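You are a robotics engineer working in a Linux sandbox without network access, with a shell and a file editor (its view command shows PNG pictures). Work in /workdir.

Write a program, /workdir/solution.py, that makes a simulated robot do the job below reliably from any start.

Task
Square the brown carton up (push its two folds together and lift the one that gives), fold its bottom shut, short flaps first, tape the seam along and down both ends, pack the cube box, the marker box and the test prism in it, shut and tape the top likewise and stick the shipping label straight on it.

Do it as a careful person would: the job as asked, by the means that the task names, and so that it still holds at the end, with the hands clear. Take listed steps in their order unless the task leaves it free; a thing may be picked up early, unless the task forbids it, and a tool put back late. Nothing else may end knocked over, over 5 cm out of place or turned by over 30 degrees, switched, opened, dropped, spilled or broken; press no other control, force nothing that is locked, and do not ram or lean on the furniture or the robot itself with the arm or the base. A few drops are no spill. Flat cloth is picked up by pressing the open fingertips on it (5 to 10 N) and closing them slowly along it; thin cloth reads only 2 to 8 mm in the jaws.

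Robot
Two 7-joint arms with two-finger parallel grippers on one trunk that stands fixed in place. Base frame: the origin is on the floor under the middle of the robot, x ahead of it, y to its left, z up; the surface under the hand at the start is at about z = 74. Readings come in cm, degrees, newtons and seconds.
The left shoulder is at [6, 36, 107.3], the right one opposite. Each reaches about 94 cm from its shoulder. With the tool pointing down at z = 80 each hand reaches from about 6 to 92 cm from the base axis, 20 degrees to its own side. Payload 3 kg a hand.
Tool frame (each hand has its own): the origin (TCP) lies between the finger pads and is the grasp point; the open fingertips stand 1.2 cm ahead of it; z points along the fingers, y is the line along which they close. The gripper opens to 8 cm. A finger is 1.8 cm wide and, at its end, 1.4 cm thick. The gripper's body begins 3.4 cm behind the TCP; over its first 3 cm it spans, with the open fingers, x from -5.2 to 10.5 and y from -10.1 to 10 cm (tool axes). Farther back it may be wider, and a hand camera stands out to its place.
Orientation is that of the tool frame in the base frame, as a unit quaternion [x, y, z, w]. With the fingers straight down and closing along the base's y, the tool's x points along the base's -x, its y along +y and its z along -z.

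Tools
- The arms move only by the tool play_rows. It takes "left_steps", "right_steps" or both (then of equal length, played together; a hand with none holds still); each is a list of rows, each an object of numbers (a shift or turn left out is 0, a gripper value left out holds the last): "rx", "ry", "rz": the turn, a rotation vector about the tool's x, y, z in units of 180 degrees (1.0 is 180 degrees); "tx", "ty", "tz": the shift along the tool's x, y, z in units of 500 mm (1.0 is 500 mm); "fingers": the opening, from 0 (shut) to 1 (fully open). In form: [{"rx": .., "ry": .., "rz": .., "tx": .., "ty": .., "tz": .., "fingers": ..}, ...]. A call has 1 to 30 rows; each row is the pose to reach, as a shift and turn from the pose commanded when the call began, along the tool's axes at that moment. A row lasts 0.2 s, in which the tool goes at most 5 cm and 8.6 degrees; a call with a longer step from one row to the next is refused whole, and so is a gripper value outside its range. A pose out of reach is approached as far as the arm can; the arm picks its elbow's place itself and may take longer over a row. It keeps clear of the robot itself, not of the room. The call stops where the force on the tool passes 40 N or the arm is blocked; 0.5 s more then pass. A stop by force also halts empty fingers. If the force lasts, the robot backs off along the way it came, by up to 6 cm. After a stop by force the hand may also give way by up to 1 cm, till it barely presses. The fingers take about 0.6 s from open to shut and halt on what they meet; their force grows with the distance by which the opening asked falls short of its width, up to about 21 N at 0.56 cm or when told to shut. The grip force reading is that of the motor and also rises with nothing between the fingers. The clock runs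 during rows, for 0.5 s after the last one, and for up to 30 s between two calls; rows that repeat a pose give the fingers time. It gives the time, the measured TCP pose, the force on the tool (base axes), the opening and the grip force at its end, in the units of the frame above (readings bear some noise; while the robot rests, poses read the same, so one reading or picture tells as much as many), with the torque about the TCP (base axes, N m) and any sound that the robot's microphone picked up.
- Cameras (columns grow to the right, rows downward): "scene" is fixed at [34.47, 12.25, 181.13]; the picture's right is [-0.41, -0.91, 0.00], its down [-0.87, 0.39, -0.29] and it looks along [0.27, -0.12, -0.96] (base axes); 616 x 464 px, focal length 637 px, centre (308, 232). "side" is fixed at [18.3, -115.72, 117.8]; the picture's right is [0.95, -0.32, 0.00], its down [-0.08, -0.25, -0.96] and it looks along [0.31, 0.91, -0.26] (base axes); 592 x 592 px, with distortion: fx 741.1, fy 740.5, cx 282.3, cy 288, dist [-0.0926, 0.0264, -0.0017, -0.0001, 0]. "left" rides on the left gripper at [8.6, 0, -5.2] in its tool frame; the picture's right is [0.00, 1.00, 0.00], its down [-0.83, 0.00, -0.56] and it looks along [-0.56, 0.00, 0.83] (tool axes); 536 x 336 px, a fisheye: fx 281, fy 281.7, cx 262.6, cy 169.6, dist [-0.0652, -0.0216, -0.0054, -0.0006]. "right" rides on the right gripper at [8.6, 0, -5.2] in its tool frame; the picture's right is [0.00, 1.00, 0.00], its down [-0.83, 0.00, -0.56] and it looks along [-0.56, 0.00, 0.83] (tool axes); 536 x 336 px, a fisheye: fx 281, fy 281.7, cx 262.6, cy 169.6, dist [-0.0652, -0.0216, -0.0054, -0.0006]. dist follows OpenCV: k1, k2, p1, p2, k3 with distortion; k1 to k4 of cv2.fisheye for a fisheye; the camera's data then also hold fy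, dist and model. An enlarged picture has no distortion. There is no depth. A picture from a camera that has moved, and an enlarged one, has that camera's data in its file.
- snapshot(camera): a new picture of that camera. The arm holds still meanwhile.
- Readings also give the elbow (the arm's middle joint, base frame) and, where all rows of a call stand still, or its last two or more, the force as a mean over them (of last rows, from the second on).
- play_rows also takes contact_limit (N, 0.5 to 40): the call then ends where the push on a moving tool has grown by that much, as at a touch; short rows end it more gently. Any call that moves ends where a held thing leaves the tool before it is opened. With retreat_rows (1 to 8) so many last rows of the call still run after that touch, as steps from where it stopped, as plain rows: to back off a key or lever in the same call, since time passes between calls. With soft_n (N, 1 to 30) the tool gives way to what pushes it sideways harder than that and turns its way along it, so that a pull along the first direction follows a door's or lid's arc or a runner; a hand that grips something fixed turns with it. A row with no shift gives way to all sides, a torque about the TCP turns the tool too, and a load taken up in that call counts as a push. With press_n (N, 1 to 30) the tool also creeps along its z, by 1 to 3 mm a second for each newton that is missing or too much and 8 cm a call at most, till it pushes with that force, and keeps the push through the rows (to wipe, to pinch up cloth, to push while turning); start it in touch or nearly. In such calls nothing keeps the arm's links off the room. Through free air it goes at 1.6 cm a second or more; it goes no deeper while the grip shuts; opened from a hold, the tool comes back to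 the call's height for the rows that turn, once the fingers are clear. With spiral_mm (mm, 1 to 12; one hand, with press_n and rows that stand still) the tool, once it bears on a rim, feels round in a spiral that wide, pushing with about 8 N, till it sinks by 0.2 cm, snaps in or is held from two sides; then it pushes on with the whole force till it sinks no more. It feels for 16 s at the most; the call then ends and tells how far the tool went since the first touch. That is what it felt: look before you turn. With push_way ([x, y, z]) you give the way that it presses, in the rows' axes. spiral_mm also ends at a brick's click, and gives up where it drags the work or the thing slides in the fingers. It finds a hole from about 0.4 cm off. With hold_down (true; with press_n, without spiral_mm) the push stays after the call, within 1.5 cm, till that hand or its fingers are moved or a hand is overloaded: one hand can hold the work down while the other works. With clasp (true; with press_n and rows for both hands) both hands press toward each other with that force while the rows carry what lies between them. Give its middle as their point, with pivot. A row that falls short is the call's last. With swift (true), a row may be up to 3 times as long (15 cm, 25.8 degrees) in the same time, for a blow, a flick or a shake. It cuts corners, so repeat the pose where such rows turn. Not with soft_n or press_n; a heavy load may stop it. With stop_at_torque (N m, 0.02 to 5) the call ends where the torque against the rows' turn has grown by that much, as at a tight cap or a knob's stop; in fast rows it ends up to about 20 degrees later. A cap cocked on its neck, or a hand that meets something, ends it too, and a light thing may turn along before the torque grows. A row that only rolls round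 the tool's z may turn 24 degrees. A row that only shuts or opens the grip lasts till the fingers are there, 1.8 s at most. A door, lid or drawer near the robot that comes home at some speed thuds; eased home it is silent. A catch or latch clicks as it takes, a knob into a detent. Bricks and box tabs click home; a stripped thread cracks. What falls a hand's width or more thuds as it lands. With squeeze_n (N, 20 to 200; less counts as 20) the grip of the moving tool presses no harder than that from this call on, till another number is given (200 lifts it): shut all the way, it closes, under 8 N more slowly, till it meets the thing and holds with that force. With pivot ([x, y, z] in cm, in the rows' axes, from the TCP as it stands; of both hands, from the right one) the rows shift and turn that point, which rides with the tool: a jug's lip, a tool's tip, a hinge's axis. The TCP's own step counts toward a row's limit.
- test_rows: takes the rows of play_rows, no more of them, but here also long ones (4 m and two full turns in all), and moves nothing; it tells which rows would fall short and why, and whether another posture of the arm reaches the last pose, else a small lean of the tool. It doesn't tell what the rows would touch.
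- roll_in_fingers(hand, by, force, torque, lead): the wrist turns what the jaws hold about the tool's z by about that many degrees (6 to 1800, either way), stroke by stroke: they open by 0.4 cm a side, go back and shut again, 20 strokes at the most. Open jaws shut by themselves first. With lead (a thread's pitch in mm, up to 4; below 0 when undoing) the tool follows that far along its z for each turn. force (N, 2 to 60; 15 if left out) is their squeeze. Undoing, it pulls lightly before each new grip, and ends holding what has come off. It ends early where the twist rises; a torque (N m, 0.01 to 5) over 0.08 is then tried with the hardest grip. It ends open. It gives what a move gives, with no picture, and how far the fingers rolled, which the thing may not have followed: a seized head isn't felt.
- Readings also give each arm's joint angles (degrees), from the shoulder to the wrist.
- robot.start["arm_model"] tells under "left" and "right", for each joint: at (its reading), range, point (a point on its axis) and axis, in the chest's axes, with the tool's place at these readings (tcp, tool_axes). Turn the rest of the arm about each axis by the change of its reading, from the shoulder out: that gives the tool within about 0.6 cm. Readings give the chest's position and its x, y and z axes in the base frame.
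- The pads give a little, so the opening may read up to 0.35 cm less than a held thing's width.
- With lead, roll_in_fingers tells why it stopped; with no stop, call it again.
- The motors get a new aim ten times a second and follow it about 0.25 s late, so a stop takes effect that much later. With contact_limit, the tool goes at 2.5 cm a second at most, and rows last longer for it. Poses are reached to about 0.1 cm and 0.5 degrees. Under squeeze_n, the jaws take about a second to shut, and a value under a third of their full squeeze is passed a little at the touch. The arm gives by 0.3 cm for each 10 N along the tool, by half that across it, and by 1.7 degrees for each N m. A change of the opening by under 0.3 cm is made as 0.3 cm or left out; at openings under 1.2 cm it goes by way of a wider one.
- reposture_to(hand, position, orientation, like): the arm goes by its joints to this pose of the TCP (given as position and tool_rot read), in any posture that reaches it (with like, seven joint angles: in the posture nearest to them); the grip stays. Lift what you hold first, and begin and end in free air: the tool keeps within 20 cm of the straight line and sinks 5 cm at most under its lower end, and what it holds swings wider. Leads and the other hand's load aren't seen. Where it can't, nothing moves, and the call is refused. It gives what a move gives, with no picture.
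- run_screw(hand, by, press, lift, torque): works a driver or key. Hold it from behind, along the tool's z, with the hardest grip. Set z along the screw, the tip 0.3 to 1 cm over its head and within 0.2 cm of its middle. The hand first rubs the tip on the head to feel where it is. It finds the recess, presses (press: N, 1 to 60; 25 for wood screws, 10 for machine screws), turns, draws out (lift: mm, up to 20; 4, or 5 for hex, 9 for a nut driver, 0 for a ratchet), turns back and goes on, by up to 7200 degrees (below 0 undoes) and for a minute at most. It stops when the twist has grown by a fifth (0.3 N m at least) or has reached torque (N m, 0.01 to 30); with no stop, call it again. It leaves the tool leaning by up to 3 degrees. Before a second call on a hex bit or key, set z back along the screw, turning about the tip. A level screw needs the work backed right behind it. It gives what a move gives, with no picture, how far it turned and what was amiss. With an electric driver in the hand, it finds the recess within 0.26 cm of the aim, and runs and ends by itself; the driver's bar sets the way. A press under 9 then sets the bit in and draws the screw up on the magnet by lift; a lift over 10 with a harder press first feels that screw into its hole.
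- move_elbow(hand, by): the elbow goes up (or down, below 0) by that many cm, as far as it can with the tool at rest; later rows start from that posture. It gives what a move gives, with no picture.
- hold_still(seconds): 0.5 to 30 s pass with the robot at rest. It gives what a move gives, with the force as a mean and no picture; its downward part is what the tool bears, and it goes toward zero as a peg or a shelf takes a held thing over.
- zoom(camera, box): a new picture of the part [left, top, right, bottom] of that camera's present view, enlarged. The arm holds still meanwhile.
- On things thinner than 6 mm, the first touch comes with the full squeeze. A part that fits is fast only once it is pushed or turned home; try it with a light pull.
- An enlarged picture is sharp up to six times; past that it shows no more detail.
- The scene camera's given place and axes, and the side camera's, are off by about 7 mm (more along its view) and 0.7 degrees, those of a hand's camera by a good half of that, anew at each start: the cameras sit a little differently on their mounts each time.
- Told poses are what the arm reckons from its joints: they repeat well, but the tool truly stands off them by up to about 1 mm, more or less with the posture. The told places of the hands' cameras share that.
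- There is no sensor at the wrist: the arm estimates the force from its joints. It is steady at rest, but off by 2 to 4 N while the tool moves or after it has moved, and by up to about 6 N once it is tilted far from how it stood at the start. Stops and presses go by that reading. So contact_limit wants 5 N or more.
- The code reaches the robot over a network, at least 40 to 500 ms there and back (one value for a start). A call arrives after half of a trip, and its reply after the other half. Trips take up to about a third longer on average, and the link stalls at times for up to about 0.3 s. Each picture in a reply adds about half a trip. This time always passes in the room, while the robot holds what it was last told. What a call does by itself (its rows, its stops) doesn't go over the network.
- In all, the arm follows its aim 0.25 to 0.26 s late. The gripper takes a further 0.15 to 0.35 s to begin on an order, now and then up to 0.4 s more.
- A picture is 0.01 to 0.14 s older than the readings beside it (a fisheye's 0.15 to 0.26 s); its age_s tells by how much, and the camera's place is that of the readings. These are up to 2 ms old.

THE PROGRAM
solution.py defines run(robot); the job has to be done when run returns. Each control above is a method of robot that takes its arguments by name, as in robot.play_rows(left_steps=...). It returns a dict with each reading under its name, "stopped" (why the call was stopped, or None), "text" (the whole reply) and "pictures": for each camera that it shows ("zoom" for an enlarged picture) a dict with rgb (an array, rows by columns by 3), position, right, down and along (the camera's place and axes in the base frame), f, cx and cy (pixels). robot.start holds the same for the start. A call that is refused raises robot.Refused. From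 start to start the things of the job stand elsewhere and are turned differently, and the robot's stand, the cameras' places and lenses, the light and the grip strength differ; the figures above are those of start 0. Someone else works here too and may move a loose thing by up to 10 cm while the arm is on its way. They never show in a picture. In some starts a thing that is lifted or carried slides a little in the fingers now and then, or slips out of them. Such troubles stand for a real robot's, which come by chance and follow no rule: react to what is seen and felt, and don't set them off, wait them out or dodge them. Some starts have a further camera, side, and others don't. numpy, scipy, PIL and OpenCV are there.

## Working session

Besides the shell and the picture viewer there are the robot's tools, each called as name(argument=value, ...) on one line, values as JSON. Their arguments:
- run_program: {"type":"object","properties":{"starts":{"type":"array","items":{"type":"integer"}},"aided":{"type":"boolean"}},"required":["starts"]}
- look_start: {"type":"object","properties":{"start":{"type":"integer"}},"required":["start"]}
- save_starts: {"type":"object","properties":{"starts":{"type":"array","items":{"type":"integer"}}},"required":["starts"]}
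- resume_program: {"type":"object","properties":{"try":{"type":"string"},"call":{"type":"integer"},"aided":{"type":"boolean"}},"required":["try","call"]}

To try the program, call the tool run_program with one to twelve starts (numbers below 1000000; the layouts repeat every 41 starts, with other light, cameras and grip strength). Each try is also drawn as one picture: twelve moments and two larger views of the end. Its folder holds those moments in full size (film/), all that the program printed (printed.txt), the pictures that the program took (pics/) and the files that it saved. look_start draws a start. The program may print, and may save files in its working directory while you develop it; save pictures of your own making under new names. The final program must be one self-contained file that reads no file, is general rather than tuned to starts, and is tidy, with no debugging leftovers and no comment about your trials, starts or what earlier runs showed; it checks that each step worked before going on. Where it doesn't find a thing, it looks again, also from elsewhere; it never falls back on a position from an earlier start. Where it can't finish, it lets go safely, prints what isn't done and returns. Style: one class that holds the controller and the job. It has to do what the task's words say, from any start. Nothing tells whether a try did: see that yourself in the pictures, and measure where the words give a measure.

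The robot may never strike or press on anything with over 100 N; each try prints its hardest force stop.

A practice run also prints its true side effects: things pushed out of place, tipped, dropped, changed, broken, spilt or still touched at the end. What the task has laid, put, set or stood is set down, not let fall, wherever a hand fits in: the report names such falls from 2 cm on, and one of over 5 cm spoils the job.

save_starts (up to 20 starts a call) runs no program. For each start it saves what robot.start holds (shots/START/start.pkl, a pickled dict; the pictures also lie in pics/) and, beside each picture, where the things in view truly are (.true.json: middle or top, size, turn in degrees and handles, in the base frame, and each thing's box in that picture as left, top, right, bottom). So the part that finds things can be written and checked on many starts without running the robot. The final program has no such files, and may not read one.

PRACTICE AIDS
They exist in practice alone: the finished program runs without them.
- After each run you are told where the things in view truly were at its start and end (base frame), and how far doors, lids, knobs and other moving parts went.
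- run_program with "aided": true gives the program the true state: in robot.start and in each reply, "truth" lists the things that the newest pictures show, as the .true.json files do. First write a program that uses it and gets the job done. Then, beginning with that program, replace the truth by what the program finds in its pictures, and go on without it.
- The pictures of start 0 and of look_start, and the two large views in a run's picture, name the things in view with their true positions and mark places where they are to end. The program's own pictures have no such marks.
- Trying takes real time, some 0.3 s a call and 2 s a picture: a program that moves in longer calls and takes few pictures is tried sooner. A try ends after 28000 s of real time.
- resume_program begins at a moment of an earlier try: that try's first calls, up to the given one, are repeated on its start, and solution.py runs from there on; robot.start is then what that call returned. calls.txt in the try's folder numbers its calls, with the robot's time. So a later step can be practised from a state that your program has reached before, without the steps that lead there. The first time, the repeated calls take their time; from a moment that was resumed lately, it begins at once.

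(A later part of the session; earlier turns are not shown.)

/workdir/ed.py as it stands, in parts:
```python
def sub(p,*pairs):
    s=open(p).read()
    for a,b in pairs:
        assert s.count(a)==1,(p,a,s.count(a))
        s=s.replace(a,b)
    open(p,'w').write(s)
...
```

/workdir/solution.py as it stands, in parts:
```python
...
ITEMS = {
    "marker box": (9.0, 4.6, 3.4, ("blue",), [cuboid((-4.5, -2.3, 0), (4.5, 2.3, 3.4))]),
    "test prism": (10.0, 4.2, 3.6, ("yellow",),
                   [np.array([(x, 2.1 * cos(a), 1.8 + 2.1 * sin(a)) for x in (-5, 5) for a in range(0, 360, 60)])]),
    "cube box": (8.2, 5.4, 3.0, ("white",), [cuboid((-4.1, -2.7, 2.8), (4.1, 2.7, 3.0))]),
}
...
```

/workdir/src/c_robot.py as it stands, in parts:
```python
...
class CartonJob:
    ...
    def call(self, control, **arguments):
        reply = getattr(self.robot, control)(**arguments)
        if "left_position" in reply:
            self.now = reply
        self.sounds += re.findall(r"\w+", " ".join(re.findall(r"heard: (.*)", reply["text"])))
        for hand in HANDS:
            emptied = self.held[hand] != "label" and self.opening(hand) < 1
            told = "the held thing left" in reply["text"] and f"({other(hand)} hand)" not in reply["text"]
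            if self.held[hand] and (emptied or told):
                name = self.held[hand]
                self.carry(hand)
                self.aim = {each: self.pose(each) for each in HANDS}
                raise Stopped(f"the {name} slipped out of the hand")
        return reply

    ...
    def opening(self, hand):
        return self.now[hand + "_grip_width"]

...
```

```bash
cd /workdir && cat src/h_pack.py src/i_label.py src/y_run.py && cat mk && cat ed.py
```

```text
    # ------------------------------------------------------------ packing

    @staticmethod
    def at_item(name, item, end):
        """The tool's pose when it holds the item, with the camera raised over that end (1 or -1) of it."""
        return item.at + Z * PACKING[name].grip, frame(leaning(-end * item.u, PACKING_LEAN), x=end * item.u)

    def ways_to_take(self, name, item, margin):
        """The left hand's ways down to the item that are in reach and leave that much room for hand and item."""
        length, width, boxes = *ITEMS[name][:2], self.boxes(name)
        half_rim = ((-length / 2, width / 2), (length / 2, width / 2), (-1, width / 2 + 2.5), (1, width / 2 + 2.5))
        rim = [(x, y * side, z) for x, y in half_rim for side in (-1, 1) for z in (1.5, FEEDER_HEIGHT)]
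        if min(distance_to(item.at + rim @ item.axes.T, box).min() for box in boxes) < margin - 0.3:
            return []
        grasps = [self.at_item(name, item, end) for end in (1, -1)]
        ways = [{"left": [shifted(grasp, 13 * Z), grasp]} for grasp in grasps if hand_gap([grasp], boxes) > margin]
        return [way for way in ways if self.plan(**way)[0] < 25]

    def way_to_free_place(self, name):
        """The shortest clear way over the table to a place where the item can be taken, or None."""
        item, half, boxes = self.items[name], vec(*ITEMS[name][:2]) / 2, self.boxes(name)
        room = min(self.footprint_gap(item, -half, half, boxes), 0.5) - 0.1
        shoulder = self.arm["left"].point[1]
        reach = max(np.linalg.norm(item.at - shoulder), 82)
        moves = [(far, by) for far in (3, 5, 7, 10, 14) for by in (0, 30, -30, 60, -60, 90, -90)]
        for far, by in sorted(moves, key=lambda move: move[0] + abs(move[1]) / 7):
            for shift in disc(0, 0, far, 0)[::2]:
                way = [place(*(item.at + share * shift)[:2], item.yaw + share * by) for share in np.linspace(0, 1, 6)]
                if (self.on_table(way[-1].at - 4 * X + 3 * Y) and np.linalg.norm(way[-1].at - shoulder) < reach
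                        and self.ways_to_take(name, way[-1], 1.2)
                        and min(self.footprint_gap(spot, -half, half, boxes) for spot in way) > room):
                    return way
        return None

    def drag_item(self, name, way):
        """Press both fingertips on the item and slide it along the way."""
        length, width, height = ITEMS[name][:3]

        def path(yaw):
            opening = np.interp(abs(sin(yaw)), (0.5, 1), (0, length - 4))
            steps = [(way[0], -4, 8), (way[0], 0, 1), *((spot, 0, -0.35) for spot in way), (way[-1], 0, 1),
                     (way[-1], -4, 8)]
            return [(spot.at + (back, 0, height + TIP + up), frame(-Z, x=turn(Z, yaw) @ spot.u), opening)
                    for spot, back, up in steps]

        paths = [path(yaw) for yaw in (90, -90, 0, 180, 30, -30, 150, -150)]
        paths.sort(key=lambda path: -min(hand_gap(path, self.boxes(name)), 0.2))
        poses = self.first_in_reach([{"left": path} for path in paths])["left"]
        self.prepare({"left": poses})
        self.move(step=2, left=poses[:2])
        self.move(step=0.3, left=poses[2:3])
        self.move(step=0.6, swing=5, left=poses[3:-1])
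        self.note_item(name, way[-1])
        self.move(step=2, left=[(*poses[-1][:2], 8)])

    def in_carton(self, along, height, roll=0.0):
        """The tool's pose in the carton: the camera over the near long wall, the wrist clear of the short flap.

        A roll swings the fingers toward the near end.
        """
        carton = self.carton
        away = turn(Z, -12) @ carton.v
        return (carton.at + carton.u * along - 0.7 * carton.v + Z * height,
                turn(away, roll) @ frame(leaning(away, PACKING_LEAN), x=-away))

    def look_for_item(self, name):
        """Search the left part of the table from several places."""
        for x, y in ((0, 14), (0, 30), (16, 22), (0, -5)):
            axes = frame(leaning(X, 15), x=-X)
            self.prepare({"left": [(vec(max(self.near_edge + 14, 50) + x, y, TABLE + 34), axes)]})
            self.wait(0.5)
            item = self.find_item([self.picture("left")], name)
            if item:
                return self.note_item(name, item)
        raise Unseen(f"the {name} is not to be seen")

    def hover_over_item(self, name):
        """Bring the left hand over the item, as it lies now; gives the pose that takes it."""
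        for margin in (0.3, 0.3, 0.3, 0.3, 0, -1, -2, -3):
            if name not in self.items:
                self.look_for_item(name)
            before = self.items[name]
            ways = self.ways_to_take(name, before, margin)
            above = ways or [{"left": [shifted(self.at_item(name, before, end), 13 * Z)]} for end in (1, -1)]
            item = None
            if ways or min(self.plan(**way)[0] for way in above) < 60:
                self.prepare(*above)
                self.wait(0.5)
                item = self.find_item([self.picture("left")], name)
            if item is None:
                del self.items[name]
                continue
            self.note_item(name, item)
            if np.linalg.norm(item.at - before.at) < 1 and abs(wrap(item.yaw - before.yaw, 180)) < 10:
                if ways:
                    return self.at_item(name, item, np.sign(item.u @ self.aim["left"][1][:, 0]))
                way = self.way_to_free_place(name)
                if way:
                    self.drag_item(name, way)
        raise Stopped(f"the {name} does not lie still")

    def take_item(self, name):
        length, width = ITEMS[name][:2]
        grasp = self.hover_over_item(name)
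        self.move(step=2.5, left=[(*shifted(grasp, 5 * Z), min(width + 3, 8))])
        self.move(step=0.5, options={"contact_limit": 10}, left=[grasp])
        self.grip(left=0)
        if not -0.8 < self.opening("left") - width < 0.4:
            self.grip(left=8)
            raise Stopped(f"the {name} is not in the hand")
        along = grasp[1].T @ self.items.pop(name).u
        self.carry("left", name, [(along * length * share, 3) for share in (-0.3, 0, 0.3)])
        self.withdraw(left=14 * Z)

    def stow_item(self, name):
        """Set the held item down in the carton; one that goes to the end is pushed on, to make room for the next."""
        spot, carton = PACKING[name], self.carton
        height = spot.floor + spot.grip * cos(spot.roll) + ITEMS[name][1] / 2 * sin(spot.roll) + 0.2
        path = [self.in_carton(0, 26), self.in_carton(0, 14), self.in_carton(0, height + 3),
                self.in_carton(spot.along, height + 1.5, spot.roll), self.in_carton(spot.along, height, spot.roll)]
        push = [self.in_carton(0, 6.5), self.in_carton(1.7, 6, -13), self.in_carton(1.7, 3.5, -13),
                self.in_carton(0.4, 3.4)]
        solids = standing_at(carton.shape[::3] + carton.shape[2::3], *carton.at[:2], carton.yaw)
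        self.things["carton"] = [slab(solid) for solid in solids]
        self.prepare({"left": path + push * (spot.roll > 0)})
        self.move(step=0.5, swing=3, options={"contact_limit": 15}, left=path[1:-1])
        self.try_move(step=0.3, options={"contact_limit": 8}, left=path[-1:])
        self.carry("left")
        self.grip(left=ITEMS[name][1] + 0.9)
        self.move(step=1, swing=4, left=path[:1:-1])
        if spot.roll:
            self.move(step=1, swing=4, left=[(*pose, 0) for pose in push[:2]])
            self.try_move(step=0.4, options={"contact_limit": 8}, left=push[2:3])
            self.move(step=0.4, swing=2, left=[(*push[3], 2)] + [(*push[3], opening) for opening in range(3, 9)])
            self.grip(left=6)
        self.move(step=2, left=path[1::-1])

    def lies_in_carton(self, name):
        """Look down into the carton for the item's colour."""
        carton = self.carton
        self.prepare({"left": [(carton.at - 2 * carton.v + 33 * Z, frame(leaning(carton.v, 25), x=-carton.v))]})
        self.grip(left=8)
        view = self.picture("left")
        floor = np.stack(np.meshgrid(np.arange(-10, 10, 0.5), np.arange(-7, 7, 0.5), [4]), -1)[:, :, 0]
        return sample(colour_mask(view, *ITEMS[name][3]),
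                      project(view, carton.at + floor @ carton.axes.T)).sum() / 4 > 8

    def pack_item(self, name):
        for _ in range(5):
            if self.held["left"] or self.attempt(self.take_item, name):
                self.attempt(self.stow_item, name)
                self.look_at_upright(self.lower, self.carton.flaps)
                if not self.held["left"] and self.lies_in_carton(name):
                    return
        raise RuntimeError(f"the {name} could not be packed")

    def pack(self):
        self.spread_long_flaps()
        for name in PACKING:
            self.pack_item(name)

    # ------------------------------------------------------------ the label

    @staticmethod
    def label_poses(label, level, camera, points):
        """The tool's poses at the free end of a label that lies, or is to lie, at that place and level.

        Each point gives how far in from that end and how high the lower pad's edge is, the dip and the opening.
        """
        end, poses = label.at + level * Z + label.u * LABEL_LENGTH / 2, []
        for inward, up, dip, opening in points:
            along, across = -label.u * cos(dip) - Z * sin(dip), Z * cos(dip) - label.u * sin(dip)
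            position = end - label.u * inward + Z * up - TIP * along + across * opening / 2
            poses.append((position, frame(along, x=camera * label.v), opening))
        return poses

    def label_place(self):
        """Where the leaflet shows the label: on one long flap, in line with the seam."""
        return place(*(self.carton.at + 4.1 * self.carton.v)[:2], self.carton.yaw + 180)

    def peeling(self, camera, far=False):
        """The way to pinch the label and peel it back; at the end of the arm's reach, more upward than back."""
        upward = ((4.5, 5.6, 45, 0), (5, 8.5, 42, 0), (1, 17, 45, 0))
        off = upward if far else ((5, 5.6, 55, 0), (7, 9, 60, 0), (7, 20, 60, 0))
        return self.label_poses(self.label, FEEDER_HEIGHT, camera, (
            (-4, 6, 35, 3.5), (-1.5, -1.5, 35, 3.5), (1.6, -1.5, 35, 3.5), (1.6, -0.8, 35, 3.5),
            *((1.9, 1.1, 35, opening) for opening in (3.5, 2.6, 1.7, 0)),
            (3, 2.8, 45, 0), *off))

    def laying(self, camera):
        return self.label_poses(self.label_place(), LID, camera, (
            (4.9, 13, 45, 0), (4.9, 8.2, 45, 0), (4.9, 7.4, 45, 0), (3.7, 5.6, 45, 0), (2.9, 4, 47, 0),
            (2.1, 1.5, 50, 0), (2.1, 1.5, 50, 2), (-1.5, 1.7, 55, 2), (-4, 4, 60, 2), (-12, 14, 70, 2)))

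    def look_at_feeder(self):
        """The label on its feeder, seen from close by or else from the lookouts; None if it isn't there."""
        label = self.label
        poses = [(label.at + off * label.u + 26 * Z, frame(leaning(label.u, lean), x=label.u))
                 for off, lean in ((10, 5), (15, 15), (21, 25))]
        self.prepare(self.first_in_reach([{"left": [pose]} for pose in poses]))
        self.grip(left=8)
        return self.find_label([self.picture("left")]) or self.find_label(self.lookout_views())

    def take_label(self):
        """Pinch the label's free end and peel it off the feeder."""
        label = self.look_at_feeder()
        if label is None:
            raise RuntimeError("the label is not on its feeder")
        self.note_label(label)
        styles = [(side, far) for side in (1, -1) for far in (False, True)]
        costs = [self.plan(left=self.peeling(side, far))[0] + self.plan(left=self.laying(side))[0] + 10 * far
                 for side, far in styles]
        self.label_side, far = styles[np.argmin(costs)]
        path = self.peeling(self.label_side, far)
        self.prepare({"left": path})
        self.move(step=1.5, left=path[:2])
        self.move(step=0.4, left=path[2:8])
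        self.grip(left=0)
        self.carry("left", "label", [((x, 0, z), 2.4) for x in (-2, 2) for z in (1.5, 5.5, 9)])
        self.move(step=0.6, swing=3, left=path[8:-1])
        self.move(step=2, left=path[-1:])

    def dab(self, along, height, opening, lean=0.0):
        """The right fingertips over the label's place, that far from its middle toward its free end."""
        label = self.label_place()
        axes = frame(leaning(-label.u, lean), x=-label.u)
        return label.at + label.u * along + Z * (LID + height) - axes @ (0.9 * (lean > 0), 0, TIP), axes, opening

    def stick_label(self):
        """Roll the label down from its far end, and hold it there while the fingers let go."""
        left = self.laying(self.label_side)
        hold = [self.dab(along, height, 2.5, 22) for along, height in ((-17, 10), (-3.8, 1.5), (-3.8, -0.5), (-3.8, 3))]
        self.prepare(joined({"left": left[:6]}, {"right": hold[:3]}, {"left": left[6:]}))
        self.move(step=1.5, left=left[1:2])
        self.move(step=0.4, left=left[2:6])
        self.move(step=1.5, right=hold[1:2])
        self.move(step=0.4, right=hold[2:3])
        self.carry("left")
        self.move(step=0.3, left=left[6:8])
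        self.move(step=1.5, left=left[8:])
        self.move(step=1.5, right=hold[3:])

    def press_label(self):
        """Press the label on all over; by dabs, as a stroke would drag the carton."""
        path = [self.dab(along, height, opening) for opening in (0.6, 4.2) for along in np.linspace(-4.7, 4.7, 6)
                for height in (1, -0.5, -0.5, -0.5, 1)]
        path = [shifted(path[0], 3 * Z), *path, shifted(path[-1], 10 * Z)]
        self.prepare({"right": path})
        self.move(step=0.8, right=path)

    def label_skew(self):
        """By how much the label on the carton is turned from the seam."""
        goal = self.label_place()
        self.things["label"] = [block(goal.at + LID * Z, goal.axes, (LABEL_LENGTH + 2, LABEL_WIDTH + 2, 0.2))]
        self.look_at_upright(SHUT, SHUT)
        goal, shape = self.label_place(), [LABEL_SHAPE[0] + (LID - FEEDER_HEIGHT) * Z]
        views = [close_up(view, goal.at + LID * Z, 11) for view in self.lookout_views(goal.at + LID * Z, 12)]
        values, agree = fit(views, [self.filled_mask(view, ("white",), 1) for view in views],
                            lambda values, _: standing_at(shape, *values), (*goal.at[:2], goal.yaw), (5, 5, 20))
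        if agree < 0.5:
            raise Unseen("the label is not to be seen on the carton")
        return wrap(values[2] - goal.yaw)

    def put_label_on(self):
        for _ in range(3):
            if (self.held["left"] or self.attempt(self.take_label)) and self.attempt(self.stick_label):
                break
        self.attempt(self.press_label)
        skew = self.label_skew()
        if abs(skew) > 6:
            raise RuntimeError(f"the label is askew by {abs(skew):.0f} degrees")

    # ------------------------------------------------------------ the job

    def put_back(self, hand):
        """Set what the hand holds down where it was taken."""
        if self.held[hand]:
            pose = self.taken_at[hand]
            self.prepare({hand: [shifted(pose, 14 * Z), pose]})
            self.try_move(step=0.5, options={"contact_limit": 8}, **{hand: [pose]})
            self.carry(hand)
            self.grip(**{hand: min(self.opening(hand) + 2.5, 8)})
            self.back_off()

    def tidy_up(self):
        """Put the gun back where it lay, and take the hands away."""
        if self.gun_home:
            self.bring_gun_to(self.gun_home)
            self.go_to_lookouts()

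    def give_up(self):
        for action in (self.back_off, lambda: self.put_back("left"), lambda: self.put_back("right"), self.tidy_up):
            with suppress(RuntimeError, self.robot.Refused):
                action()

    def steps(self):
        return {
            "find the things": self.survey,
            "make room": self.make_room,
            "square the carton up": self.square_up,
            "stand it bottom up": lambda: self.stand_up(OPEN),
            "spread the bottom's long flaps": self.spread_long_flaps,
            "fold the bottom's short flaps": self.fold_short_flaps,
            "fold the bottom's long flaps": self.fold_long_flaps,
            "tape the bottom": self.tape,
            "turn the carton over": self.turn_over,
            "pack it": self.pack,
            "fold the top's short flaps": self.fold_short_flaps,
            "fold the top's long flaps": self.fold_long_flaps,
            "tape the top": self.tape,
            "stick the label on": self.put_label_on,
            "put the tape gun back": self.tidy_up,
        }

    def run(self):
        steps = self.steps()
        for number, step in enumerate(steps.values()):
            try:
                step()
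            except (RuntimeError, self.robot.Refused) as trouble:
                self.give_up()
                print(f"Stopped, as {trouble}. Not done: {'; '.join(list(steps)[number:])}.")
                return
        print("The carton is packed, taped and labelled.")


def run(robot):
    CartonJob(robot).run()
#!/usr/bin/env python
"""./mk [first=STAGE] [last=STAGE] [from=RUNDIR:STAGE] [quiet] [final] [extra.py]"""
import sys,glob,base64,pickle,types
o=dict(a.split('=') if '=' in a else (a,1) for a in sys.argv[1:])
src=''.join(open(f).read() for f in sorted(glob.glob('/workdir/src/*.py')))
if 'final' not in o:
    st=None
    if 'from' in o:
        d,s=o['from'].split(':'); d=glob.glob(f'/workdir/runs/{d}*')[0]; S=pickle.load(open(f'{d}/state_{s}.pkl','rb'))
        for c in S['camera'].values(): c.rgb=c.rgb*0
        import zlib
        st=base64.b64encode(zlib.compress(pickle.dumps(S))).decode(); print('resume',d.split('/')[-1],'call',S['ncall'])
    src+=open('/workdir/aid.py').read().replace('base64.b64decode(STATE)','__import__("zlib").decompress(base64.b64decode(STATE))')
    src+=f'\nFIRST,LAST,STATE,LOUD,LOUDPLAN,HOVER={o.get("first")!r},{o.get("last")!r},{st!r},{"quiet" not in o},{"plans" in o},{"hover" in o}\n'
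    for k in o:
        if k.endswith('.py'): src+=open('/workdir/'+k).read()
compile(src,'solution.py','exec'); open('/workdir/solution.py','w').write(src)
def sub(p,*pairs):
    s=open(p).read()
    for a,b in pairs:
        assert s.count(a)==1,(p,a,s.count(a))
        s=s.replace(a,b)
    open(p,'w').write(s)
def between(p,a,b,new):
    s=open(p).read(); i=s.index(a); k=s.index(b,i+1) if b else len(s)
    open(p,'w').write(s[:i]+new+s[k:])
```

```bash
cd /workdir && sed -n 1,75p src/a_head.py && cat lint.py | head -30 && ls runs | tail -15
```

```text
"""Erect a carton, pack it, tape it shut and label it, with two arms and their hand cameras.

Lengths are in cm and angles in degrees, in the robot's base frame. A pose is (position, axes).
"""
import re
from contextlib import suppress
from types import SimpleNamespace

import cv2
import numpy as np
from scipy.spatial.transform import Rotation

X, Y, Z = np.eye(3)
HANDS = ("left", "right")
TABLE, TABLE_LENGTH = 74.0, 124.0
WALL_GAP = 6.5  # from the table's left end to the board on the wall
TIP = 1.2  # the fingertips stand this far ahead of the TCP
GIVE = 0.03  # an arm gives way by this much for each newton

# The carton: inner length and width, height of its walls, width of its flaps, thickness of the card.
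LENGTH, WIDTH, WALL, FLAP, SHORT_FLAP, CARD = 22.0, 16.0, 10.1, 8.0, 7.65, 0.35
LID = WALL + 2 * CARD  # height of the shut carton
STATION_YAW = -40.0  # heading of the seam while the carton is folded and packed
SQUEEZE = 0.5  # each hand aims this far into a wall that it clasps


class Stopped(RuntimeError):
    """A move did not go as it should; the step may be tried again."""


class Unseen(RuntimeError):
    """The pictures do not show what was looked for."""


# ---------------------------------------------------------------- geometry

def vec(*values):
    return np.array(values, float)


def unit(v):
    return np.asarray(v, float) / np.linalg.norm(v)


def sin(angle):
    return np.sin(np.radians(angle))


def cos(angle):
    return np.cos(np.radians(angle))


def wrap(angle, period=360.0):
    return (angle + period / 2) % period - period / 2


def heading(v):
    return np.degrees(np.arctan2(v[1], v[0]))


def turn(axis, angle):
    return Rotation.from_rotvec(unit(axis) * np.radians(angle)).as_matrix()


def frame(z, x=None, y=None):
    """Axes with the given z, and with x or y as near as can be to the one given."""
    z = unit(z)
    x = unit(x - z * (x @ z)) if y is None else unit(np.cross(y, z))
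    return np.column_stack([x, np.cross(z, x), z])


def leaning(side, lean):
    """Direction of fingers that point down from a hand which leans toward `side`."""
    return -Z * cos(lean) - side * sin(lean)

"""static check: arity of calls, unknown names and attributes, unused definitions"""
import ast,glob,inspect,builtins,re
src=''.join(open(f).read() for f in sorted(glob.glob('/workdir/src/*.py'))); G={}; exec(compile(src,'job','exec'),G); C=G['CartonJob']; tree=ast.parse(src)
stored={n.attr for n in ast.walk(tree) if isinstance(n,ast.Attribute) and isinstance(n.ctx,ast.Store)}
def isself(n): return isinstance(n,ast.Attribute) and isinstance(n.value,ast.Name) and n.value.id=='self'
def check(f,method,args,kw,line):
    if any(isinstance(a,ast.Starred) for a in args) or any(k.arg is None for k in kw): return
    try: inspect.signature(f).bind(*[0]*(len(args)+method),**{k.arg:0 for k in kw})
    except TypeError as e: print('ARITY',line,f.__name__,e)
def meth(name): return getattr(C,name),not isinstance(inspect.getattr_static(C,name),staticmethod)
for top in [n for n in tree.body if isinstance(n,ast.FunctionDef)]+[m for n in tree.body if isinstance(n,ast.ClassDef) for m in n.body if isinstance(m,ast.FunctionDef)]:
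    local={n.id for n in ast.walk(top) if isinstance(n,ast.Name) and isinstance(n.ctx,ast.Store)}|{n.arg for n in ast.walk(top) if isinstance(n,ast.arg)}|{n.name for n in ast.walk(top) if isinstance(n,(ast.FunctionDef,ast.ExceptHandler)) and n is not top}
    loaded={n.id for n in ast.walk(top) if isinstance(n,ast.Name) and isinstance(n.ctx,ast.Load)}
    for name in local-loaded-{'_','self',None}: print('UNUSED LOCAL',top.name,name)
    for name in loaded-local-set(G)-set(dir(builtins)): print('UNKNOWN',top.name,name)
    for n in ast.walk(top):
        if isself(n) and not hasattr(C,n.attr) and n.attr not in stored: print('NO ATTR',n.lineno,n.attr)
        if isinstance(n,ast.Call):
            if isself(n.func) and hasattr(C,n.func.attr):
                check(*meth(n.func.attr),n.args,n.keywords,n.lineno)
                if n.func.attr in('attempt','seen') and isself(n.args[0]): check(*meth(n.args[0].attr),n.args[1:],n.keywords,n.lineno)
            elif isinstance(n.func,ast.Name) and n.func.id not in local and inspect.isfunction(G.get(n.func.id)): check(G[n.func.id],0,n.args,n.keywords,n.lineno)
for name in [k for k in list(G)+list(vars(C)) if not k.startswith('__')]:
    if len(re.findall(r'\b'+name+r'\b',src))<2: print('UNUSED',name)
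print('lint done',len(src.splitlines()),'lines, longest',max(map(len,src.splitlines())))
080_start7
080_start73
080_start9
081_start41
081_start45
081_start57
081_start61
081_start62
081_start64
081_start66
081_start67
081_start68
081_start69
081_start70
081_start72
```

```bash
cd /workdir && grep -n "ITEMS = " -A8 src/*.py | head -30; grep -n "PACKING = " -A6 src/*.py; grep -n "\.held\[" src/*.py | wc -l; grep -n "self.carry(" src/*.py
```

```text
src/b_vision.py:205:ITEMS = {
src/b_vision.py-206-    "marker box": (9.0, 4.6, 3.4, ("blue",), [cuboid((-4.5, -2.3, 0), (4.5, 2.3, 3.4))]),
src/b_vision.py-207-    "test prism": (10.0, 4.2, 3.6, ("yellow",),
src/b_vision.py-208-                   [np.array([(x, 2.1 * cos(a), 1.8 + 2.1 * sin(a)) for x in (-5, 5) for a in range(0, 360, 60)])]),
src/b_vision.py-209-    "cube box": (8.2, 5.4, 3.0, ("white",), [cuboid((-4.1, -2.7, 2.8), (4.1, 2.7, 3.0))]),
src/b_vision.py-210-}
src/b_vision.py-211-
src/b_vision.py-212-# The items in the order of packing: the height at which each is held, its place along the seam, the height of what
src/b_vision.py-213-# it is set on, and the roll of the hand that gets it there past the end walls.
src/b_vision.py:214:PACKING = {
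src/b_vision.py-215-    "cube box": SimpleNamespace(grip=2.3, along=-2.1, floor=CARD, roll=18),
src/b_vision.py-216-    "marker box": SimpleNamespace(grip=2.6, along=0.4, floor=CARD, roll=0),
src/b_vision.py-217-    "test prism": SimpleNamespace(grip=2.0, along=0.4, floor=CARD + 3.4, roll=0),
src/b_vision.py-218-}
src/b_vision.py-219-PACKING_LEAN = 20.0
src/b_vision.py-220-
13
src/c_robot.py:36:                self.carry(hand)
src/g_tape.py:26:        self.carry("right", None, gun_balls(GUN_GRIP))
src/g_tape.py:30:            self.carry("right")
src/g_tape.py:38:        self.carry("right")
src/g_tape.py:106:        self.carry("right")
src/g_tape.py:131:        self.carry("right", "tape gun", [((0, 0, z), 5) for z in (10, 17, 24)])
src/g_tape.py:168:        self.carry("right", "tape gun", gun_balls(GUN_GRIP))
src/h_pack.py:113:        self.carry("left", name, [(along * length * share, 3) for share in (-0.3, 0, 0.3)])
src/h_pack.py:129:        self.carry("left")
src/i_label.py:59:        self.carry("left", "label", [((x, 0, z), 2.4) for x in (-2, 2) for z in (1.5, 5.5, 9)])
src/i_label.py:78:        self.carry("left")
src/y_run.py:10:            self.carry(hand)
```

```bash
cd /workdir && python - <<'E'
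from ed import *
sub('src/c_robot.py',('self.opening(hand) < 1\n','self.opening(hand) < 1.5\n'))
sub('src/h_pack.py',('length, width, height = ITEMS[name][:3]\n\n        def path','length, _, height = ITEMS[name][:3]\n\n        def path'))
E
python lint.py; python wrap.py; OMP_NUM_THREADS=1 python dry.py 40 2>&1 | tail -5; ./mk final; cp -r src old/src_082; tail -5 solution.py; wc solution.py
```

```text
lint done 2315 lines, longest 120
                                                                                ~~~~~^^^
  File "/workdir/lay.py", line 9, in truth
    w=T.get('right wall') or T.get('back wall') or T.get('left wall'); v=-A(w['axis']); u=np.cross(v,Z)
                                                                            ~^^^^^^^^
TypeError: 'NoneType' object is not subscriptable
        print("The carton is packed, taped and labelled.")


def run(robot):
    CartonJob(robot).run()
  2315  14526 119572 solution.py
```

run_program(starts=[40,115,116,118,119,120,103,105,107,108,109,111])

```text
start 40: the program ran to its end; ended at 1229 s after 494 calls; force stops 1, the hardest at 41 N; side effects: none; picture: runs/082_start40/film.png
truly, at the start (base frame, cm): brown carton middle [55.0, 7.3, 74.2], turned -74.0 degrees; cube box middle [43.2, 25.7, 75.5], turned -100.0 degrees; brown carton inside top [50.7, 6.0, 82.3], turned -74.0 degrees; marker box middle [44.1, 44.8, 75.7], turned 163.0 degrees; test prism middle [53.4, 26.2, 75.8], turned -44.0 degrees; shipping label middle [60.2, 40.5, 81.5], turned -80.0 degrees; brown carton back wall middle [59.5, -8.1, 75.1], turned to 178.0 degrees (shut 90.0, open 0.0); brown carton back bottom flap middle [50.7, -10.6, 75.1], turned to 0.0 degrees (shut 90.0, open 0.0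); brown carton left wall middle [54.2, 10.2, 74.8], turned to 2.0 degrees (shut 90.0, open 0.0); brown carton right wall middle [60.4, -11.0, 74.5], turned to 2.0 degrees (shut 90.0, open 0.0); brown carton front bottom flap middle [46.3, 4.7, 74.2], turned to 0.0 degrees (shut 90.0, open 0.0); brown carton left bottom flap middle [45.8, 7.7, 74.8], turned to 0.0 degrees (shut 90.0, open 0.0); brown carton back top flap middle [68.3, -5.5, 75.1], turned to 0.0 degrees (shut 90.0, open 0.0); brown carton right bottom flap middle [52.0, -13.4, 74.5], turned to -0.0 degrees (shut 90.0, open 0.0); brown carton front top flap middle [63.8, 9.8, 74.2], turned to 0.0 degrees (shut 90.0, open 0.0); brown carton left top flap middle [62.6, 12.6, 74.8], turned to 0.0 degrees (shut 90.0, open 0.0)
truly, at the end (base frame, cm): brown carton middle [59.1, -12.7, 79.2], turned -73.0 degrees; cube box middle [48.8, -7.5, 76.2], turned 19.0 degrees; brown carton inside top [51.3, -15.1, 74.8], turned -73.0 degrees; marker box middle [50.4, -15.7, 76.4], turned -174.0 degrees; test prism middle [50.6, -15.8, 79.9], turned -83.0 degrees; shipping label middle [60.2, 40.5, 81.5], turned -80.0 degrees; brown carton right top flap middle [53.4, -22.2, 83.9], turned to 90.0 degrees (shut 90.0, open 0.0); brown carton back top flap middle [47.5, -16.8, 84.3], turned to 90.1 degrees (shut 90.0, open 0.0); brown carton left top flap middle [49.4, -8.5, 83.9], turned to 90.0 degrees (shut 90.0, open 0.0); brown carton left wall middle [48.1, -4.7, 79.2], turned to 88.1 degrees (shut 90.0, open 0.0); brown carton right wall middle [54.6, -26.0, 79.2], turned to 88.1 degrees (shut 90.0, open 0.0); brown carton back wall middle [43.6, -18.0, 79.2], turned to 91.9 degrees (shut 90.0, open 0.0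); brown carton front top flap middle [55.2, -13.9, 84.3], turned to 90.3 degrees (shut 90.0, open 0.0); red tape gun middle [57.5, -41.7, 76.9], turned 8.0 degrees; brown carton right bottom flap middle [53.4, -22.2, 74.5], turned to 89.7 degrees (shut 90.0, open 0.0)
truly, parts that move: brown carton back wall turns from 90 (shut) to 0 (open) degrees: 178 at the start, 45 to 178 on the way, 91.9 at the end; brown carton back bottom flap turns from 90 (shut) to 0 (open) degrees: 0 at the start, -94.6 to 90.3 on the way, 90 at the end; brown carton left wall turns from 90 (shut) to 0 (open) degrees: 2 at the start, 2 to 135 on the way, 88.1 at the end; brown carton right wall turns from 90 (shut) to 0 (open) degrees: 2 at the start, 2 to 135 on the way, 88.1 at the end; brown carton front bottom flap turns from 90 (shut) to 0 (open) degrees: 0 at the start, -90.3 to 90.3 on the way, 90 at the end; brown carton left bottom flap turns from 90 (shut) to 0 (open) degrees: 0 at the start, 0 to 150.7 on the way, 89.7 at the end; brown carton back top flap turns from 90 (shut) to 0 (open) degrees: 0 at the start, -89.1 to 90.3 on the way, 90.1 at the end; brown carton right bottom flap turns from 90 (shut) to 0 (open) degrees: -0 at the start, -0.1 to 152.1 on the way, 89.7 at the end
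Stopped, as the arms have no posture for the next move. Not done: stick the label on; put the tape gun back.

start 115: the program ran to its end; ended at 1304 s after 515 calls; force stops 0; side effects: none; picture: runs/082_start115/film.png
truly, at the start (base frame, cm): brown carton middle [56.7, -7.6, 74.2], turned -109.0 degrees; cube box middle [48.7, 35.6, 75.5], turned -100.0 degrees; brown carton inside top [52.5, -6.1, 82.3], turned -109.0 degrees; marker box middle [54.5, 11.2, 75.7], turned -28.0 degrees; test prism middle [59.9, 36.9, 75.8], turned 84.0 degrees; shipping label middle [65.5, 20.2, 81.5], turned -91.0 degrees; brown carton left wall middle [57.7, -4.7, 74.8], turned to 2.0 degrees (shut 90.0, open 0.0); brown carton left top flap middle [65.9, -7.5, 74.8], turned to 0.0 degrees (shut 90.0, open 0.0); brown carton back wall middle [51.6, -22.7, 75.1], turned to 178.0 degrees (shut 90.0, open 0.0); brown carton front top flap middle [65.3, -10.5, 74.2], turned to 0.0 degrees (shut 90.0, open 0.0); brown carton back top flap middle [60.2, -25.6, 75.1], turned to 0.0 degrees (shut 90.0, open 0.0); brown carton left bottom flap middle [49.4, -1.9, 74.8], turned to 0.0 degrees (shut 90.0, open 0.0); brown carton front bottom flap middle [48.0, -4.6, 74.2], turned to 0.0 degrees (shut 90.0, open 0.0); brown carton right wall middle [50.6, -25.6, 74.5], turned to 2.0 degrees (shut 90.0, open 0.0); brown carton back bottom flap middle [42.9, -19.8, 75.1], turned to 0.0 degrees (shut 90.0, open 0.0); brown carton right top flap middle [58.9, -28.4, 74.5], turned to -0.0 degrees (shut 90.0, open 0.0)
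truly, at the end (base frame, cm): brown carton middle [58.1, -13.7, 79.3], turned -73.0 degrees; cube box middle [47.9, -8.6, 76.2], turned -163.0 degrees; brown carton inside top [50.3, -16.1, 74.8], turned -73.0 degrees; marker box middle [49.7, -16.4, 76.2], turned -173.0 degrees; test prism middle [49.8, -15.6, 79.7], turned -82.0 degrees; shipping label middle [54.2, -14.8, 84.5], turned -164.0 degrees; brown carton right top flap middle [52.3, -23.2, 83.9], turned to 89.9 degrees (shut 90.0, open 0.0); brown carton back top flap middle [46.5, -17.7, 84.3], turned to 89.9 degrees (shut 90.0, open 0.0); brown carton left top flap middle [48.4, -9.5, 83.9], turned to 89.9 degrees (shut 90.0, open 0.0); brown carton right wall middle [53.6, -27.0, 79.2], turned to 88.2 degrees (shut 90.0, open 0.0); brown carton back wall middle [42.6, -18.9, 79.2], turned to 91.8 degrees (shut 90.0, open 0.0); brown carton left wall middle [47.2, -5.6, 79.2], turned to 88.2 degrees (shut 90.0, open 0.0); brown carton front top flap middle [54.2, -14.9, 84.3], turned to 90.2 degrees (shut 90.0, open 0.0); brown carton right bottom flap middle [52.3, -23.2, 74.6], turned to 89.7 degrees (shut 90.0, open 0.0)
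truly, parts that move: brown carton left wall turns from 90 (shut) to 0 (open) degrees: 2 at the start, 2 to 135 on the way, 88.2 at the end; brown carton left top flap turns from 90 (shut) to 0 (open) degrees: 0 at the start, 0 to 139.6 on the way, 89.9 at the end; brown carton back wall turns from 90 (shut) to 0 (open) degrees: 178 at the start, 45 to 178 on the way, 91.8 at the end; brown carton front top flap turns from 90 (shut) to 0 (open) degrees: 0 at the start, -93.2 to 90.3 on the way, 90.2 at the end; brown carton back top flap turns from 90 (shut) to 0 (open) degrees: 0 at the start, -89.1 to 90.3 on the way, 89.9 at the end; brown carton left bottom flap turns from 90 (shut) to 0 (open) degrees: 0 at the start, 0 to 151.8 on the way, 89.7 at the end; brown carton front bottom flap turns from 90 (shut) to 0 (open) degrees: 0 at the start, -90.2 to 90.3 on the way, 89.9 at the end; brown carton right wall turns from 90 (shut) to 0 (open) degrees: 2 at the start, 2 to 135 on the way, 88.2 at the end
The carton is packed, taped and labelled.

start 116: the program ran to its end; ended at 1419 s after 512 calls; force stops 0; side effects: none; picture: runs/082_start116/film.png
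truly, at the start (base frame, cm): brown carton middle [50.2, -4.2, 74.2], turned -89.0 degrees; cube box middle [31.5, 7.1, 75.5], turned 51.0 degrees; brown carton inside top [45.7, -4.3, 82.3], turned -89.0 degrees; marker box middle [41.9, 14.7, 75.7], turned 106.0 degrees; test prism middle [36.3, 29.3, 75.8], turned -48.0 degrees; shipping label middle [62.5, 16.6, 81.5], turned -114.0 degrees; brown carton back wall middle [50.5, -20.2, 75.1], turned to 178.0 degrees (shut 90.0, open 0.0); brown carton back bottom flap middle [41.4, -20.4, 75.1], turned to 0.0 degrees (shut 90.0, open 0.0); brown carton right wall middle [50.6, -23.2, 74.5], turned to 2.0 degrees (shut 90.0, open 0.0); brown carton back top flap middle [59.6, -20.0, 75.1], turned to 0.0 degrees (shut 90.0, open 0.0); brown carton right bottom flap middle [41.8, -23.4, 74.5], turned to -0.0 degrees (shut 90.0, open 0.0); brown carton right top flap middle [59.3, -23.0, 74.5], turned to -0.0 degrees (shut 90.0, open 0.0); brown carton left wall middle [50.1, -1.2, 74.8], turned to 2.0 degrees (shut 90.0, open 0.0); brown carton front bottom flap middle [41.0, -4.4, 74.2], turned to 0.0 degrees (shut 90.0, open 0.0); brown carton left bottom flap middle [41.3, -1.4, 74.8], turned to 0.0 degrees (shut 90.0, open 0.0); brown carton front top flap middle [59.3, -4.0, 74.2], turned to 0.0 degrees (shut 90.0, open 0.0)
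truly, at the end (base frame, cm): brown carton middle [56.0, -12.9, 79.3], turned -71.0 degrees; cube box middle [45.6, -8.2, 76.2], turned -162.0 degrees; brown carton inside top [48.3, -15.5, 74.8], turned -71.0 degrees; marker box middle [47.9, -15.7, 76.4], turned -173.0 degrees; test prism middle [48.4, -14.8, 79.9], turned -82.0 degrees; shipping label middle [52.1, -14.1, 84.5], turned -162.0 degrees; brown carton right top flap middle [50.5, -22.6, 83.9], turned to 90.0 degrees (shut 90.0, open 0.0); brown carton back top flap middle [44.5, -17.3, 84.3], turned to 89.9 degrees (shut 90.0, open 0.0); brown carton left top flap middle [46.2, -9.0, 83.9], turned to 89.9 degrees (shut 90.0, open 0.0); brown carton left wall middle [44.8, -5.2, 79.2], turned to 88.1 degrees (shut 90.0, open 0.0); brown carton right wall middle [51.9, -26.4, 79.2], turned to 88.1 degrees (shut 90.0, open 0.0); brown carton back wall middle [40.7, -18.6, 79.2], turned to 91.9 degrees (shut 90.0, open 0.0); brown carton front top flap middle [52.2, -14.2, 84.3], turned to 90.2 degrees (shut 90.0, open 0.0); red tape gun middle [52.2, -45.4, 76.9], turned 6.0 degrees; brown carton right bottom flap middle [50.5, -22.6, 74.6], turned to 89.7 degrees (shut 90.0, open 0.0)
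truly, parts that move: brown carton back wall turns from 90 (shut) to 0 (open) degrees: 178 at the start, 45 to 178 on the way, 91.9 at the end; brown carton back bottom flap turns from 90 (shut) to 0 (open) degrees: 0 at the start, -94.9 to 90.3 on the way, 89.9 at the end; brown carton right wall turns from 90 (shut) to 0 (open) degrees: 2 at the start, 2 to 135 on the way, 88.1 at the end; brown carton back top flap turns from 90 (shut) to 0 (open) degrees: 0 at the start, -89.1 to 90.3 on the way, 89.9 at the end; brown carton right bottom flap turns from 90 (shut) to 0 (open) degrees: -0 at the start, -0 to 152.2 on the way, 89.7 at the end; brown carton right top flap turns from 90 (shut) to 0 (open) degrees: -0 at the start, -2.8 to 149.8 on the way, 90 at the end; brown carton left wall turns from 90 (shut) to 0 (open) degrees: 2 at the start, 2 to 135 on the way, 88.1 at the end; brown carton front bottom flap turns from 90 (shut) to 0 (open) degrees: 0 at the start, -90.6 to 90.4 on the way, 89.9 at the end
The carton is packed, taped and labelled.

start 118: the program ran to its end; ended at 1477 s after 512 calls; force stops 0; side effects: none; picture: runs/082_start118/film.png
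truly, at the start (base frame, cm): brown carton middle [69.1, 3.2, 74.2], turned -81.0 degrees; cube box middle [50.2, 21.5, 75.5], turned -28.0 degrees; brown carton inside top [64.7, 2.6, 82.3], turned -81.0 degrees; marker box middle [65.9, 38.3, 75.7], turned -140.0 degrees; test prism middle [55.4, 41.1, 75.8], turned 2.0 degrees; shipping label middle [78.0, 30.0, 81.5], turned -90.0 degrees; brown carton back bottom flap middle [62.4, -14.0, 75.1], turned to 0.0 degrees (shut 90.0, open 0.0); brown carton right bottom flap middle [63.2, -16.9, 74.5], turned to -0.0 degrees (shut 90.0, open 0.0); brown carton front bottom flap middle [60.0, 1.9, 74.2], turned to 0.0 degrees (shut 90.0, open 0.0); brown carton left bottom flap middle [60.0, 4.9, 74.8], turned to 0.0 degrees (shut 90.0, open 0.0); brown carton back wall middle [71.4, -12.6, 75.1], turned to 178.0 degrees (shut 90.0, open 0.0); brown carton right wall middle [71.9, -15.6, 74.5], turned to 2.0 degrees (shut 90.0, open 0.0); brown carton left wall middle [68.6, 6.2, 74.8], turned to 2.0 degrees (shut 90.0, open 0.0); brown carton back top flap middle [80.5, -11.2, 75.1], turned to 0.0 degrees (shut 90.0, open 0.0); red tape gun middle [64.9, -38.3, 76.9], turned 5.0 degrees; brown carton right top flap middle [80.5, -14.3, 74.5], turned to -0.0 degrees (shut 90.0, open 0.0)
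truly, at the end (base frame, cm): brown carton middle [62.3, -11.4, 79.2], turned -72.0 degrees; cube box middle [51.8, -6.4, 76.2], turned 18.0 degrees; brown carton inside top [54.5, -13.9, 74.8], turned -72.0 degrees; marker box middle [53.9, -14.3, 76.2], turned 8.0 degrees; test prism middle [54.0, -13.9, 79.7], turned -81.0 degrees; shipping label middle [58.2, -13.0, 84.5], turned -163.0 degrees; brown carton right top flap middle [56.6, -20.9, 83.9], turned to 90.5 degrees (shut 90.0, open 0.0); brown carton back top flap middle [50.7, -15.6, 84.3], turned to 89.9 degrees (shut 90.0, open 0.0); brown carton left top flap middle [52.5, -7.3, 83.9], turned to 90.0 degrees (shut 90.0, open 0.0); brown carton left wall middle [51.1, -3.5, 79.2], turned to 88.1 degrees (shut 90.0, open 0.0); brown carton back wall middle [46.9, -16.8, 79.2], turned to 91.9 degrees (shut 90.0, open 0.0); brown carton right wall middle [58.0, -24.8, 79.2], turned to 88.1 degrees (shut 90.0, open 0.0); brown carton front top flap middle [58.4, -12.6, 84.3], turned to 90.2 degrees (shut 90.0, open 0.0); brown carton right bottom flap middle [56.6, -20.9, 74.5], turned to 89.7 degrees (shut 90.0, open 0.0)
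truly, parts that move: brown carton back bottom flap turns from 90 (shut) to 0 (open) degrees: 0 at the start, -93.9 to 90.3 on the way, 90 at the end; brown carton right bottom flap turns from 90 (shut) to 0 (open) degrees: -0 at the start, -0.1 to 151.8 on the way, 89.7 at the end; brown carton front bottom flap turns from 90 (shut) to 0 (open) degrees: 0 at the start, -89.8 to 90.3 on the way, 90 at the end; brown carton left bottom flap turns from 90 (shut) to 0 (open) degrees: 0 at the start, 0 to 150.2 on the way, 89.7 at the end; brown carton back wall turns from 90 (shut) to 0 (open) degrees: 178 at the start, 45 to 178 on the way, 91.9 at the end; brown carton right wall turns from 90 (shut) to 0 (open) degrees: 2 at the start, 2 to 135 on the way, 88.1 at the end; brown carton left wall turns from 90 (shut) to 0 (open) degrees: 2 at the start, 2 to 135 on the way, 88.1 at the end; brown carton back top flap turns from 90 (shut) to 0 (open) degrees: 0 at the start, -88.7 to 90.3 on the way, 89.9 at the end
The carton is packed, taped and labelled.

start 119: the program ran to its end; ended at 1400 s after 559 calls; force stops 0; side effects: none; picture: runs/082_start119/film.png
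truly, at the start (base frame, cm): brown carton middle [54.4, -1.4, 74.2], turned -16.0 degrees; cube box middle [59.9, 18.4, 75.5], turned 7.0 degrees; brown carton inside top [53.1, -5.7, 82.3], turned -16.0 degrees; marker box middle [47.7, 36.5, 75.7], turned 174.0 degrees; test prism middle [60.5, 41.2, 75.8], turned -130.0 degrees; shipping label middle [73.0, 27.8, 81.5], turned -103.0 degrees; brown carton left wall middle [51.5, -0.6, 74.8], turned to 2.0 degrees (shut 90.0, open 0.0); brown carton left bottom flap middle [49.0, -9.0, 74.8], turned to 0.0 degrees (shut 90.0, open 0.0); brown carton front bottom flap middle [51.8, -10.2, 74.2], turned to 0.0 degrees (shut 90.0, open 0.0); brown carton left top flap middle [53.9, 7.8, 74.8], turned to 0.0 degrees (shut 90.0, open 0.0); brown carton front top flap middle [56.9, 7.4, 74.2], turned to 0.0 degrees (shut 90.0, open 0.0); brown carton back wall middle [69.7, -5.8, 75.1], turned to 178.0 degrees (shut 90.0, open 0.0); brown carton back bottom flap middle [67.2, -14.6, 75.1], turned to 0.0 degrees (shut 90.0, open 0.0); brown carton right bottom flap middle [70.2, -15.1, 74.5], turned to -0.0 degrees (shut 90.0, open 0.0); brown carton back top flap middle [72.2, 3.0, 75.1], turned to 0.0 degrees (shut 90.0, open 0.0); label feeder middle [75.6, 27.2, 77.7], turned -103.0 degrees
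truly, at the end (base frame, cm): brown carton middle [59.8, -12.5, 79.3], turned -72.0 degrees; cube box middle [50.2, -7.5, 76.2], turned -167.0 degrees; brown carton inside top [52.0, -15.0, 74.8], turned -72.0 degrees; marker box middle [51.4, -15.5, 76.2], turned -173.0 degrees; test prism middle [51.0, -16.3, 79.8], turned -81.0 degrees; shipping label middle [55.7, -14.0, 84.5], turned -164.0 degrees; brown carton right top flap middle [54.1, -22.0, 83.9], turned to 89.9 degrees (shut 90.0, open 0.0); brown carton back top flap middle [48.2, -16.7, 84.3], turned to 89.9 degrees (shut 90.0, open 0.0); brown carton left top flap middle [50.0, -8.4, 83.9], turned to 89.9 degrees (shut 90.0, open 0.0); brown carton left wall middle [48.6, -4.5, 79.2], turned to 88.2 degrees (shut 90.0, open 0.0); brown carton right wall middle [55.4, -25.9, 79.2], turned to 88.2 degrees (shut 90.0, open 0.0); brown carton back wall middle [44.3, -17.9, 79.2], turned to 91.8 degrees (shut 90.0, open 0.0); brown carton front top flap middle [55.9, -13.7, 84.3], turned to 90.2 degrees (shut 90.0, open 0.0)
truly, parts that move: brown carton left wall turns from 90 (shut) to 0 (open) degrees: 2 at the start, 2 to 135 on the way, 88.2 at the end; brown carton left bottom flap turns from 90 (shut) to 0 (open) degrees: 0 at the start, 0 to 151.5 on the way, 89.7 at the end; brown carton front bottom flap turns from 90 (shut) to 0 (open) degrees: 0 at the start, -90.1 to 90.3 on the way, 89.9 at the end; brown carton left top flap turns from 90 (shut) to 0 (open) degrees: 0 at the start, 0 to 139.6 on the way, 89.9 at the end; brown carton front top flap turns from 90 (shut) to 0 (open) degrees: 0 at the start, -92 to 90.3 on the way, 90.2 at the end; brown carton back wall turns from 90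 (shut) to 0 (open) degrees: 178 at the start, 45 to 178 on the way, 91.8 at the end; brown carton back bottom flap turns from 90 (shut) to 0 (open) degrees: 0 at the start, -93.9 to 90.3 on the way, 89.9 at the end; brown carton right bottom flap turns from 90 (shut) to 0 (open) degrees: -0 at the start, -0 to 151.3 on the way, 89.7 at the end
The carton is packed, taped and labelled.

start 120: the program ran to its end; ended at 1364 s after 498 calls; force stops 0; side effects: none; picture: runs/082_start120/film.png
truly, at the start (base frame, cm): brown carton middle [60.5, 2.0, 74.2], turned -83.0 degrees; cube box middle [67.8, 37.7, 75.5], turned 97.0 degrees; brown carton inside top [56.1, 1.4, 82.3], turned -83.0 degrees; marker box middle [67.5, 21.8, 75.7], turned 40.0 degrees; test prism middle [53.2, 21.3, 75.8], turned 78.0 degrees; shipping label middle [80.3, 25.4, 81.5], turned -114.0 degrees; brown carton back wall middle [62.5, -13.9, 75.1], turned to 178.0 degrees (shut 90.0, open 0.0); brown carton right wall middle [62.8, -16.9, 74.5], turned to 2.0 degrees (shut 90.0, open 0.0); brown carton back top flap middle [71.5, -12.8, 75.1], turned to 0.0 degrees (shut 90.0, open 0.0); brown carton right top flap middle [71.5, -15.8, 74.5], turned to -0.0 degrees (shut 90.0, open 0.0); brown carton back bottom flap middle [53.4, -15.0, 75.1], turned to 0.0 degrees (shut 90.0, open 0.0); brown carton right bottom flap middle [54.1, -18.0, 74.5], turned to -0.0 degrees (shut 90.0, open 0.0); brown carton front top flap middle [69.6, 3.1, 74.2], turned to 0.0 degrees (shut 90.0, open 0.0); brown carton left wall middle [60.1, 5.0, 74.8], turned to 2.0 degrees (shut 90.0, open 0.0); brown carton front bottom flap middle [51.4, 0.9, 74.2], turned to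 0.0 degrees (shut 90.0, open 0.0); brown carton left top flap middle [68.8, 6.0, 74.8], turned to 0.0 degrees (shut 90.0, open 0.0)
truly, at the end (base frame, cm): brown carton middle [62.1, -11.0, 79.3], turned -71.0 degrees; cube box middle [52.0, -6.5, 76.2], turned -168.0 degrees; brown carton inside top [54.3, -13.6, 74.8], turned -71.0 degrees; marker box middle [54.0, -14.0, 76.2], turned -172.0 degrees; test prism middle [53.8, -14.1, 79.8], turned 100.0 degrees; shipping label middle [58.1, -12.2, 84.5], turned -162.0 degrees; brown carton right top flap middle [56.6, -20.6, 83.9], turned to 90.2 degrees (shut 90.0, open 0.0); brown carton back top flap middle [50.6, -15.4, 84.3], turned to 89.9 degrees (shut 90.0, open 0.0); brown carton left top flap middle [52.3, -7.0, 83.9], turned to 89.9 degrees (shut 90.0, open 0.0); brown carton left wall middle [50.8, -3.2, 79.2], turned to 88.2 degrees (shut 90.0, open 0.0); brown carton back wall middle [46.7, -16.6, 79.2], turned to 91.8 degrees (shut 90.0, open 0.0); brown carton right wall middle [58.0, -24.4, 79.2], turned to 88.2 degrees (shut 90.0, open 0.0); brown carton front top flap middle [58.2, -12.3, 84.3], turned to 90.2 degrees (shut 90.0, open 0.0); brown carton right bottom flap middle [56.6, -20.6, 74.6], turned to 89.7 degrees (shut 90.0, open 0.0)
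truly, parts that move: brown carton back wall turns from 90 (shut) to 0 (open) degrees: 178 at the start, 45 to 178 on the way, 91.8 at the end; brown carton right wall turns from 90 (shut) to 0 (open) degrees: 2 at the start, 2 to 135 on the way, 88.2 at the end; brown carton back top flap turns from 90 (shut) to 0 (open) degrees: 0 at the start, -89.7 to 90.3 on the way, 89.9 at the end; brown carton right top flap turns from 90 (shut) to 0 (open) degrees: -0 at the start, -4.3 to 150.7 on the way, 90.2 at the end; brown carton back bottom flap turns from 90 (shut) to 0 (open) degrees: 0 at the start, -95.7 to 90.3 on the way, 89.9 at the end; brown carton right bottom flap turns from 90 (shut) to 0 (open) degrees: -0 at the start, -0 to 153 on the way, 89.7 at the end; brown carton front top flap turns from 90 (shut) to 0 (open) degrees: 0 at the start, -92.8 to 90.3 on the way, 90.2 at the end; brown carton left wall turns from 90 (shut) to 0 (open) degrees: 2 at the start, 2 to 135 on the way, 88.2 at the end
The carton is packed, taped and labelled.

start 103: the program ran to its end; ended at 1290 s after 500 calls; force stops 0; side effects: none; picture: runs/082_start103/film.png
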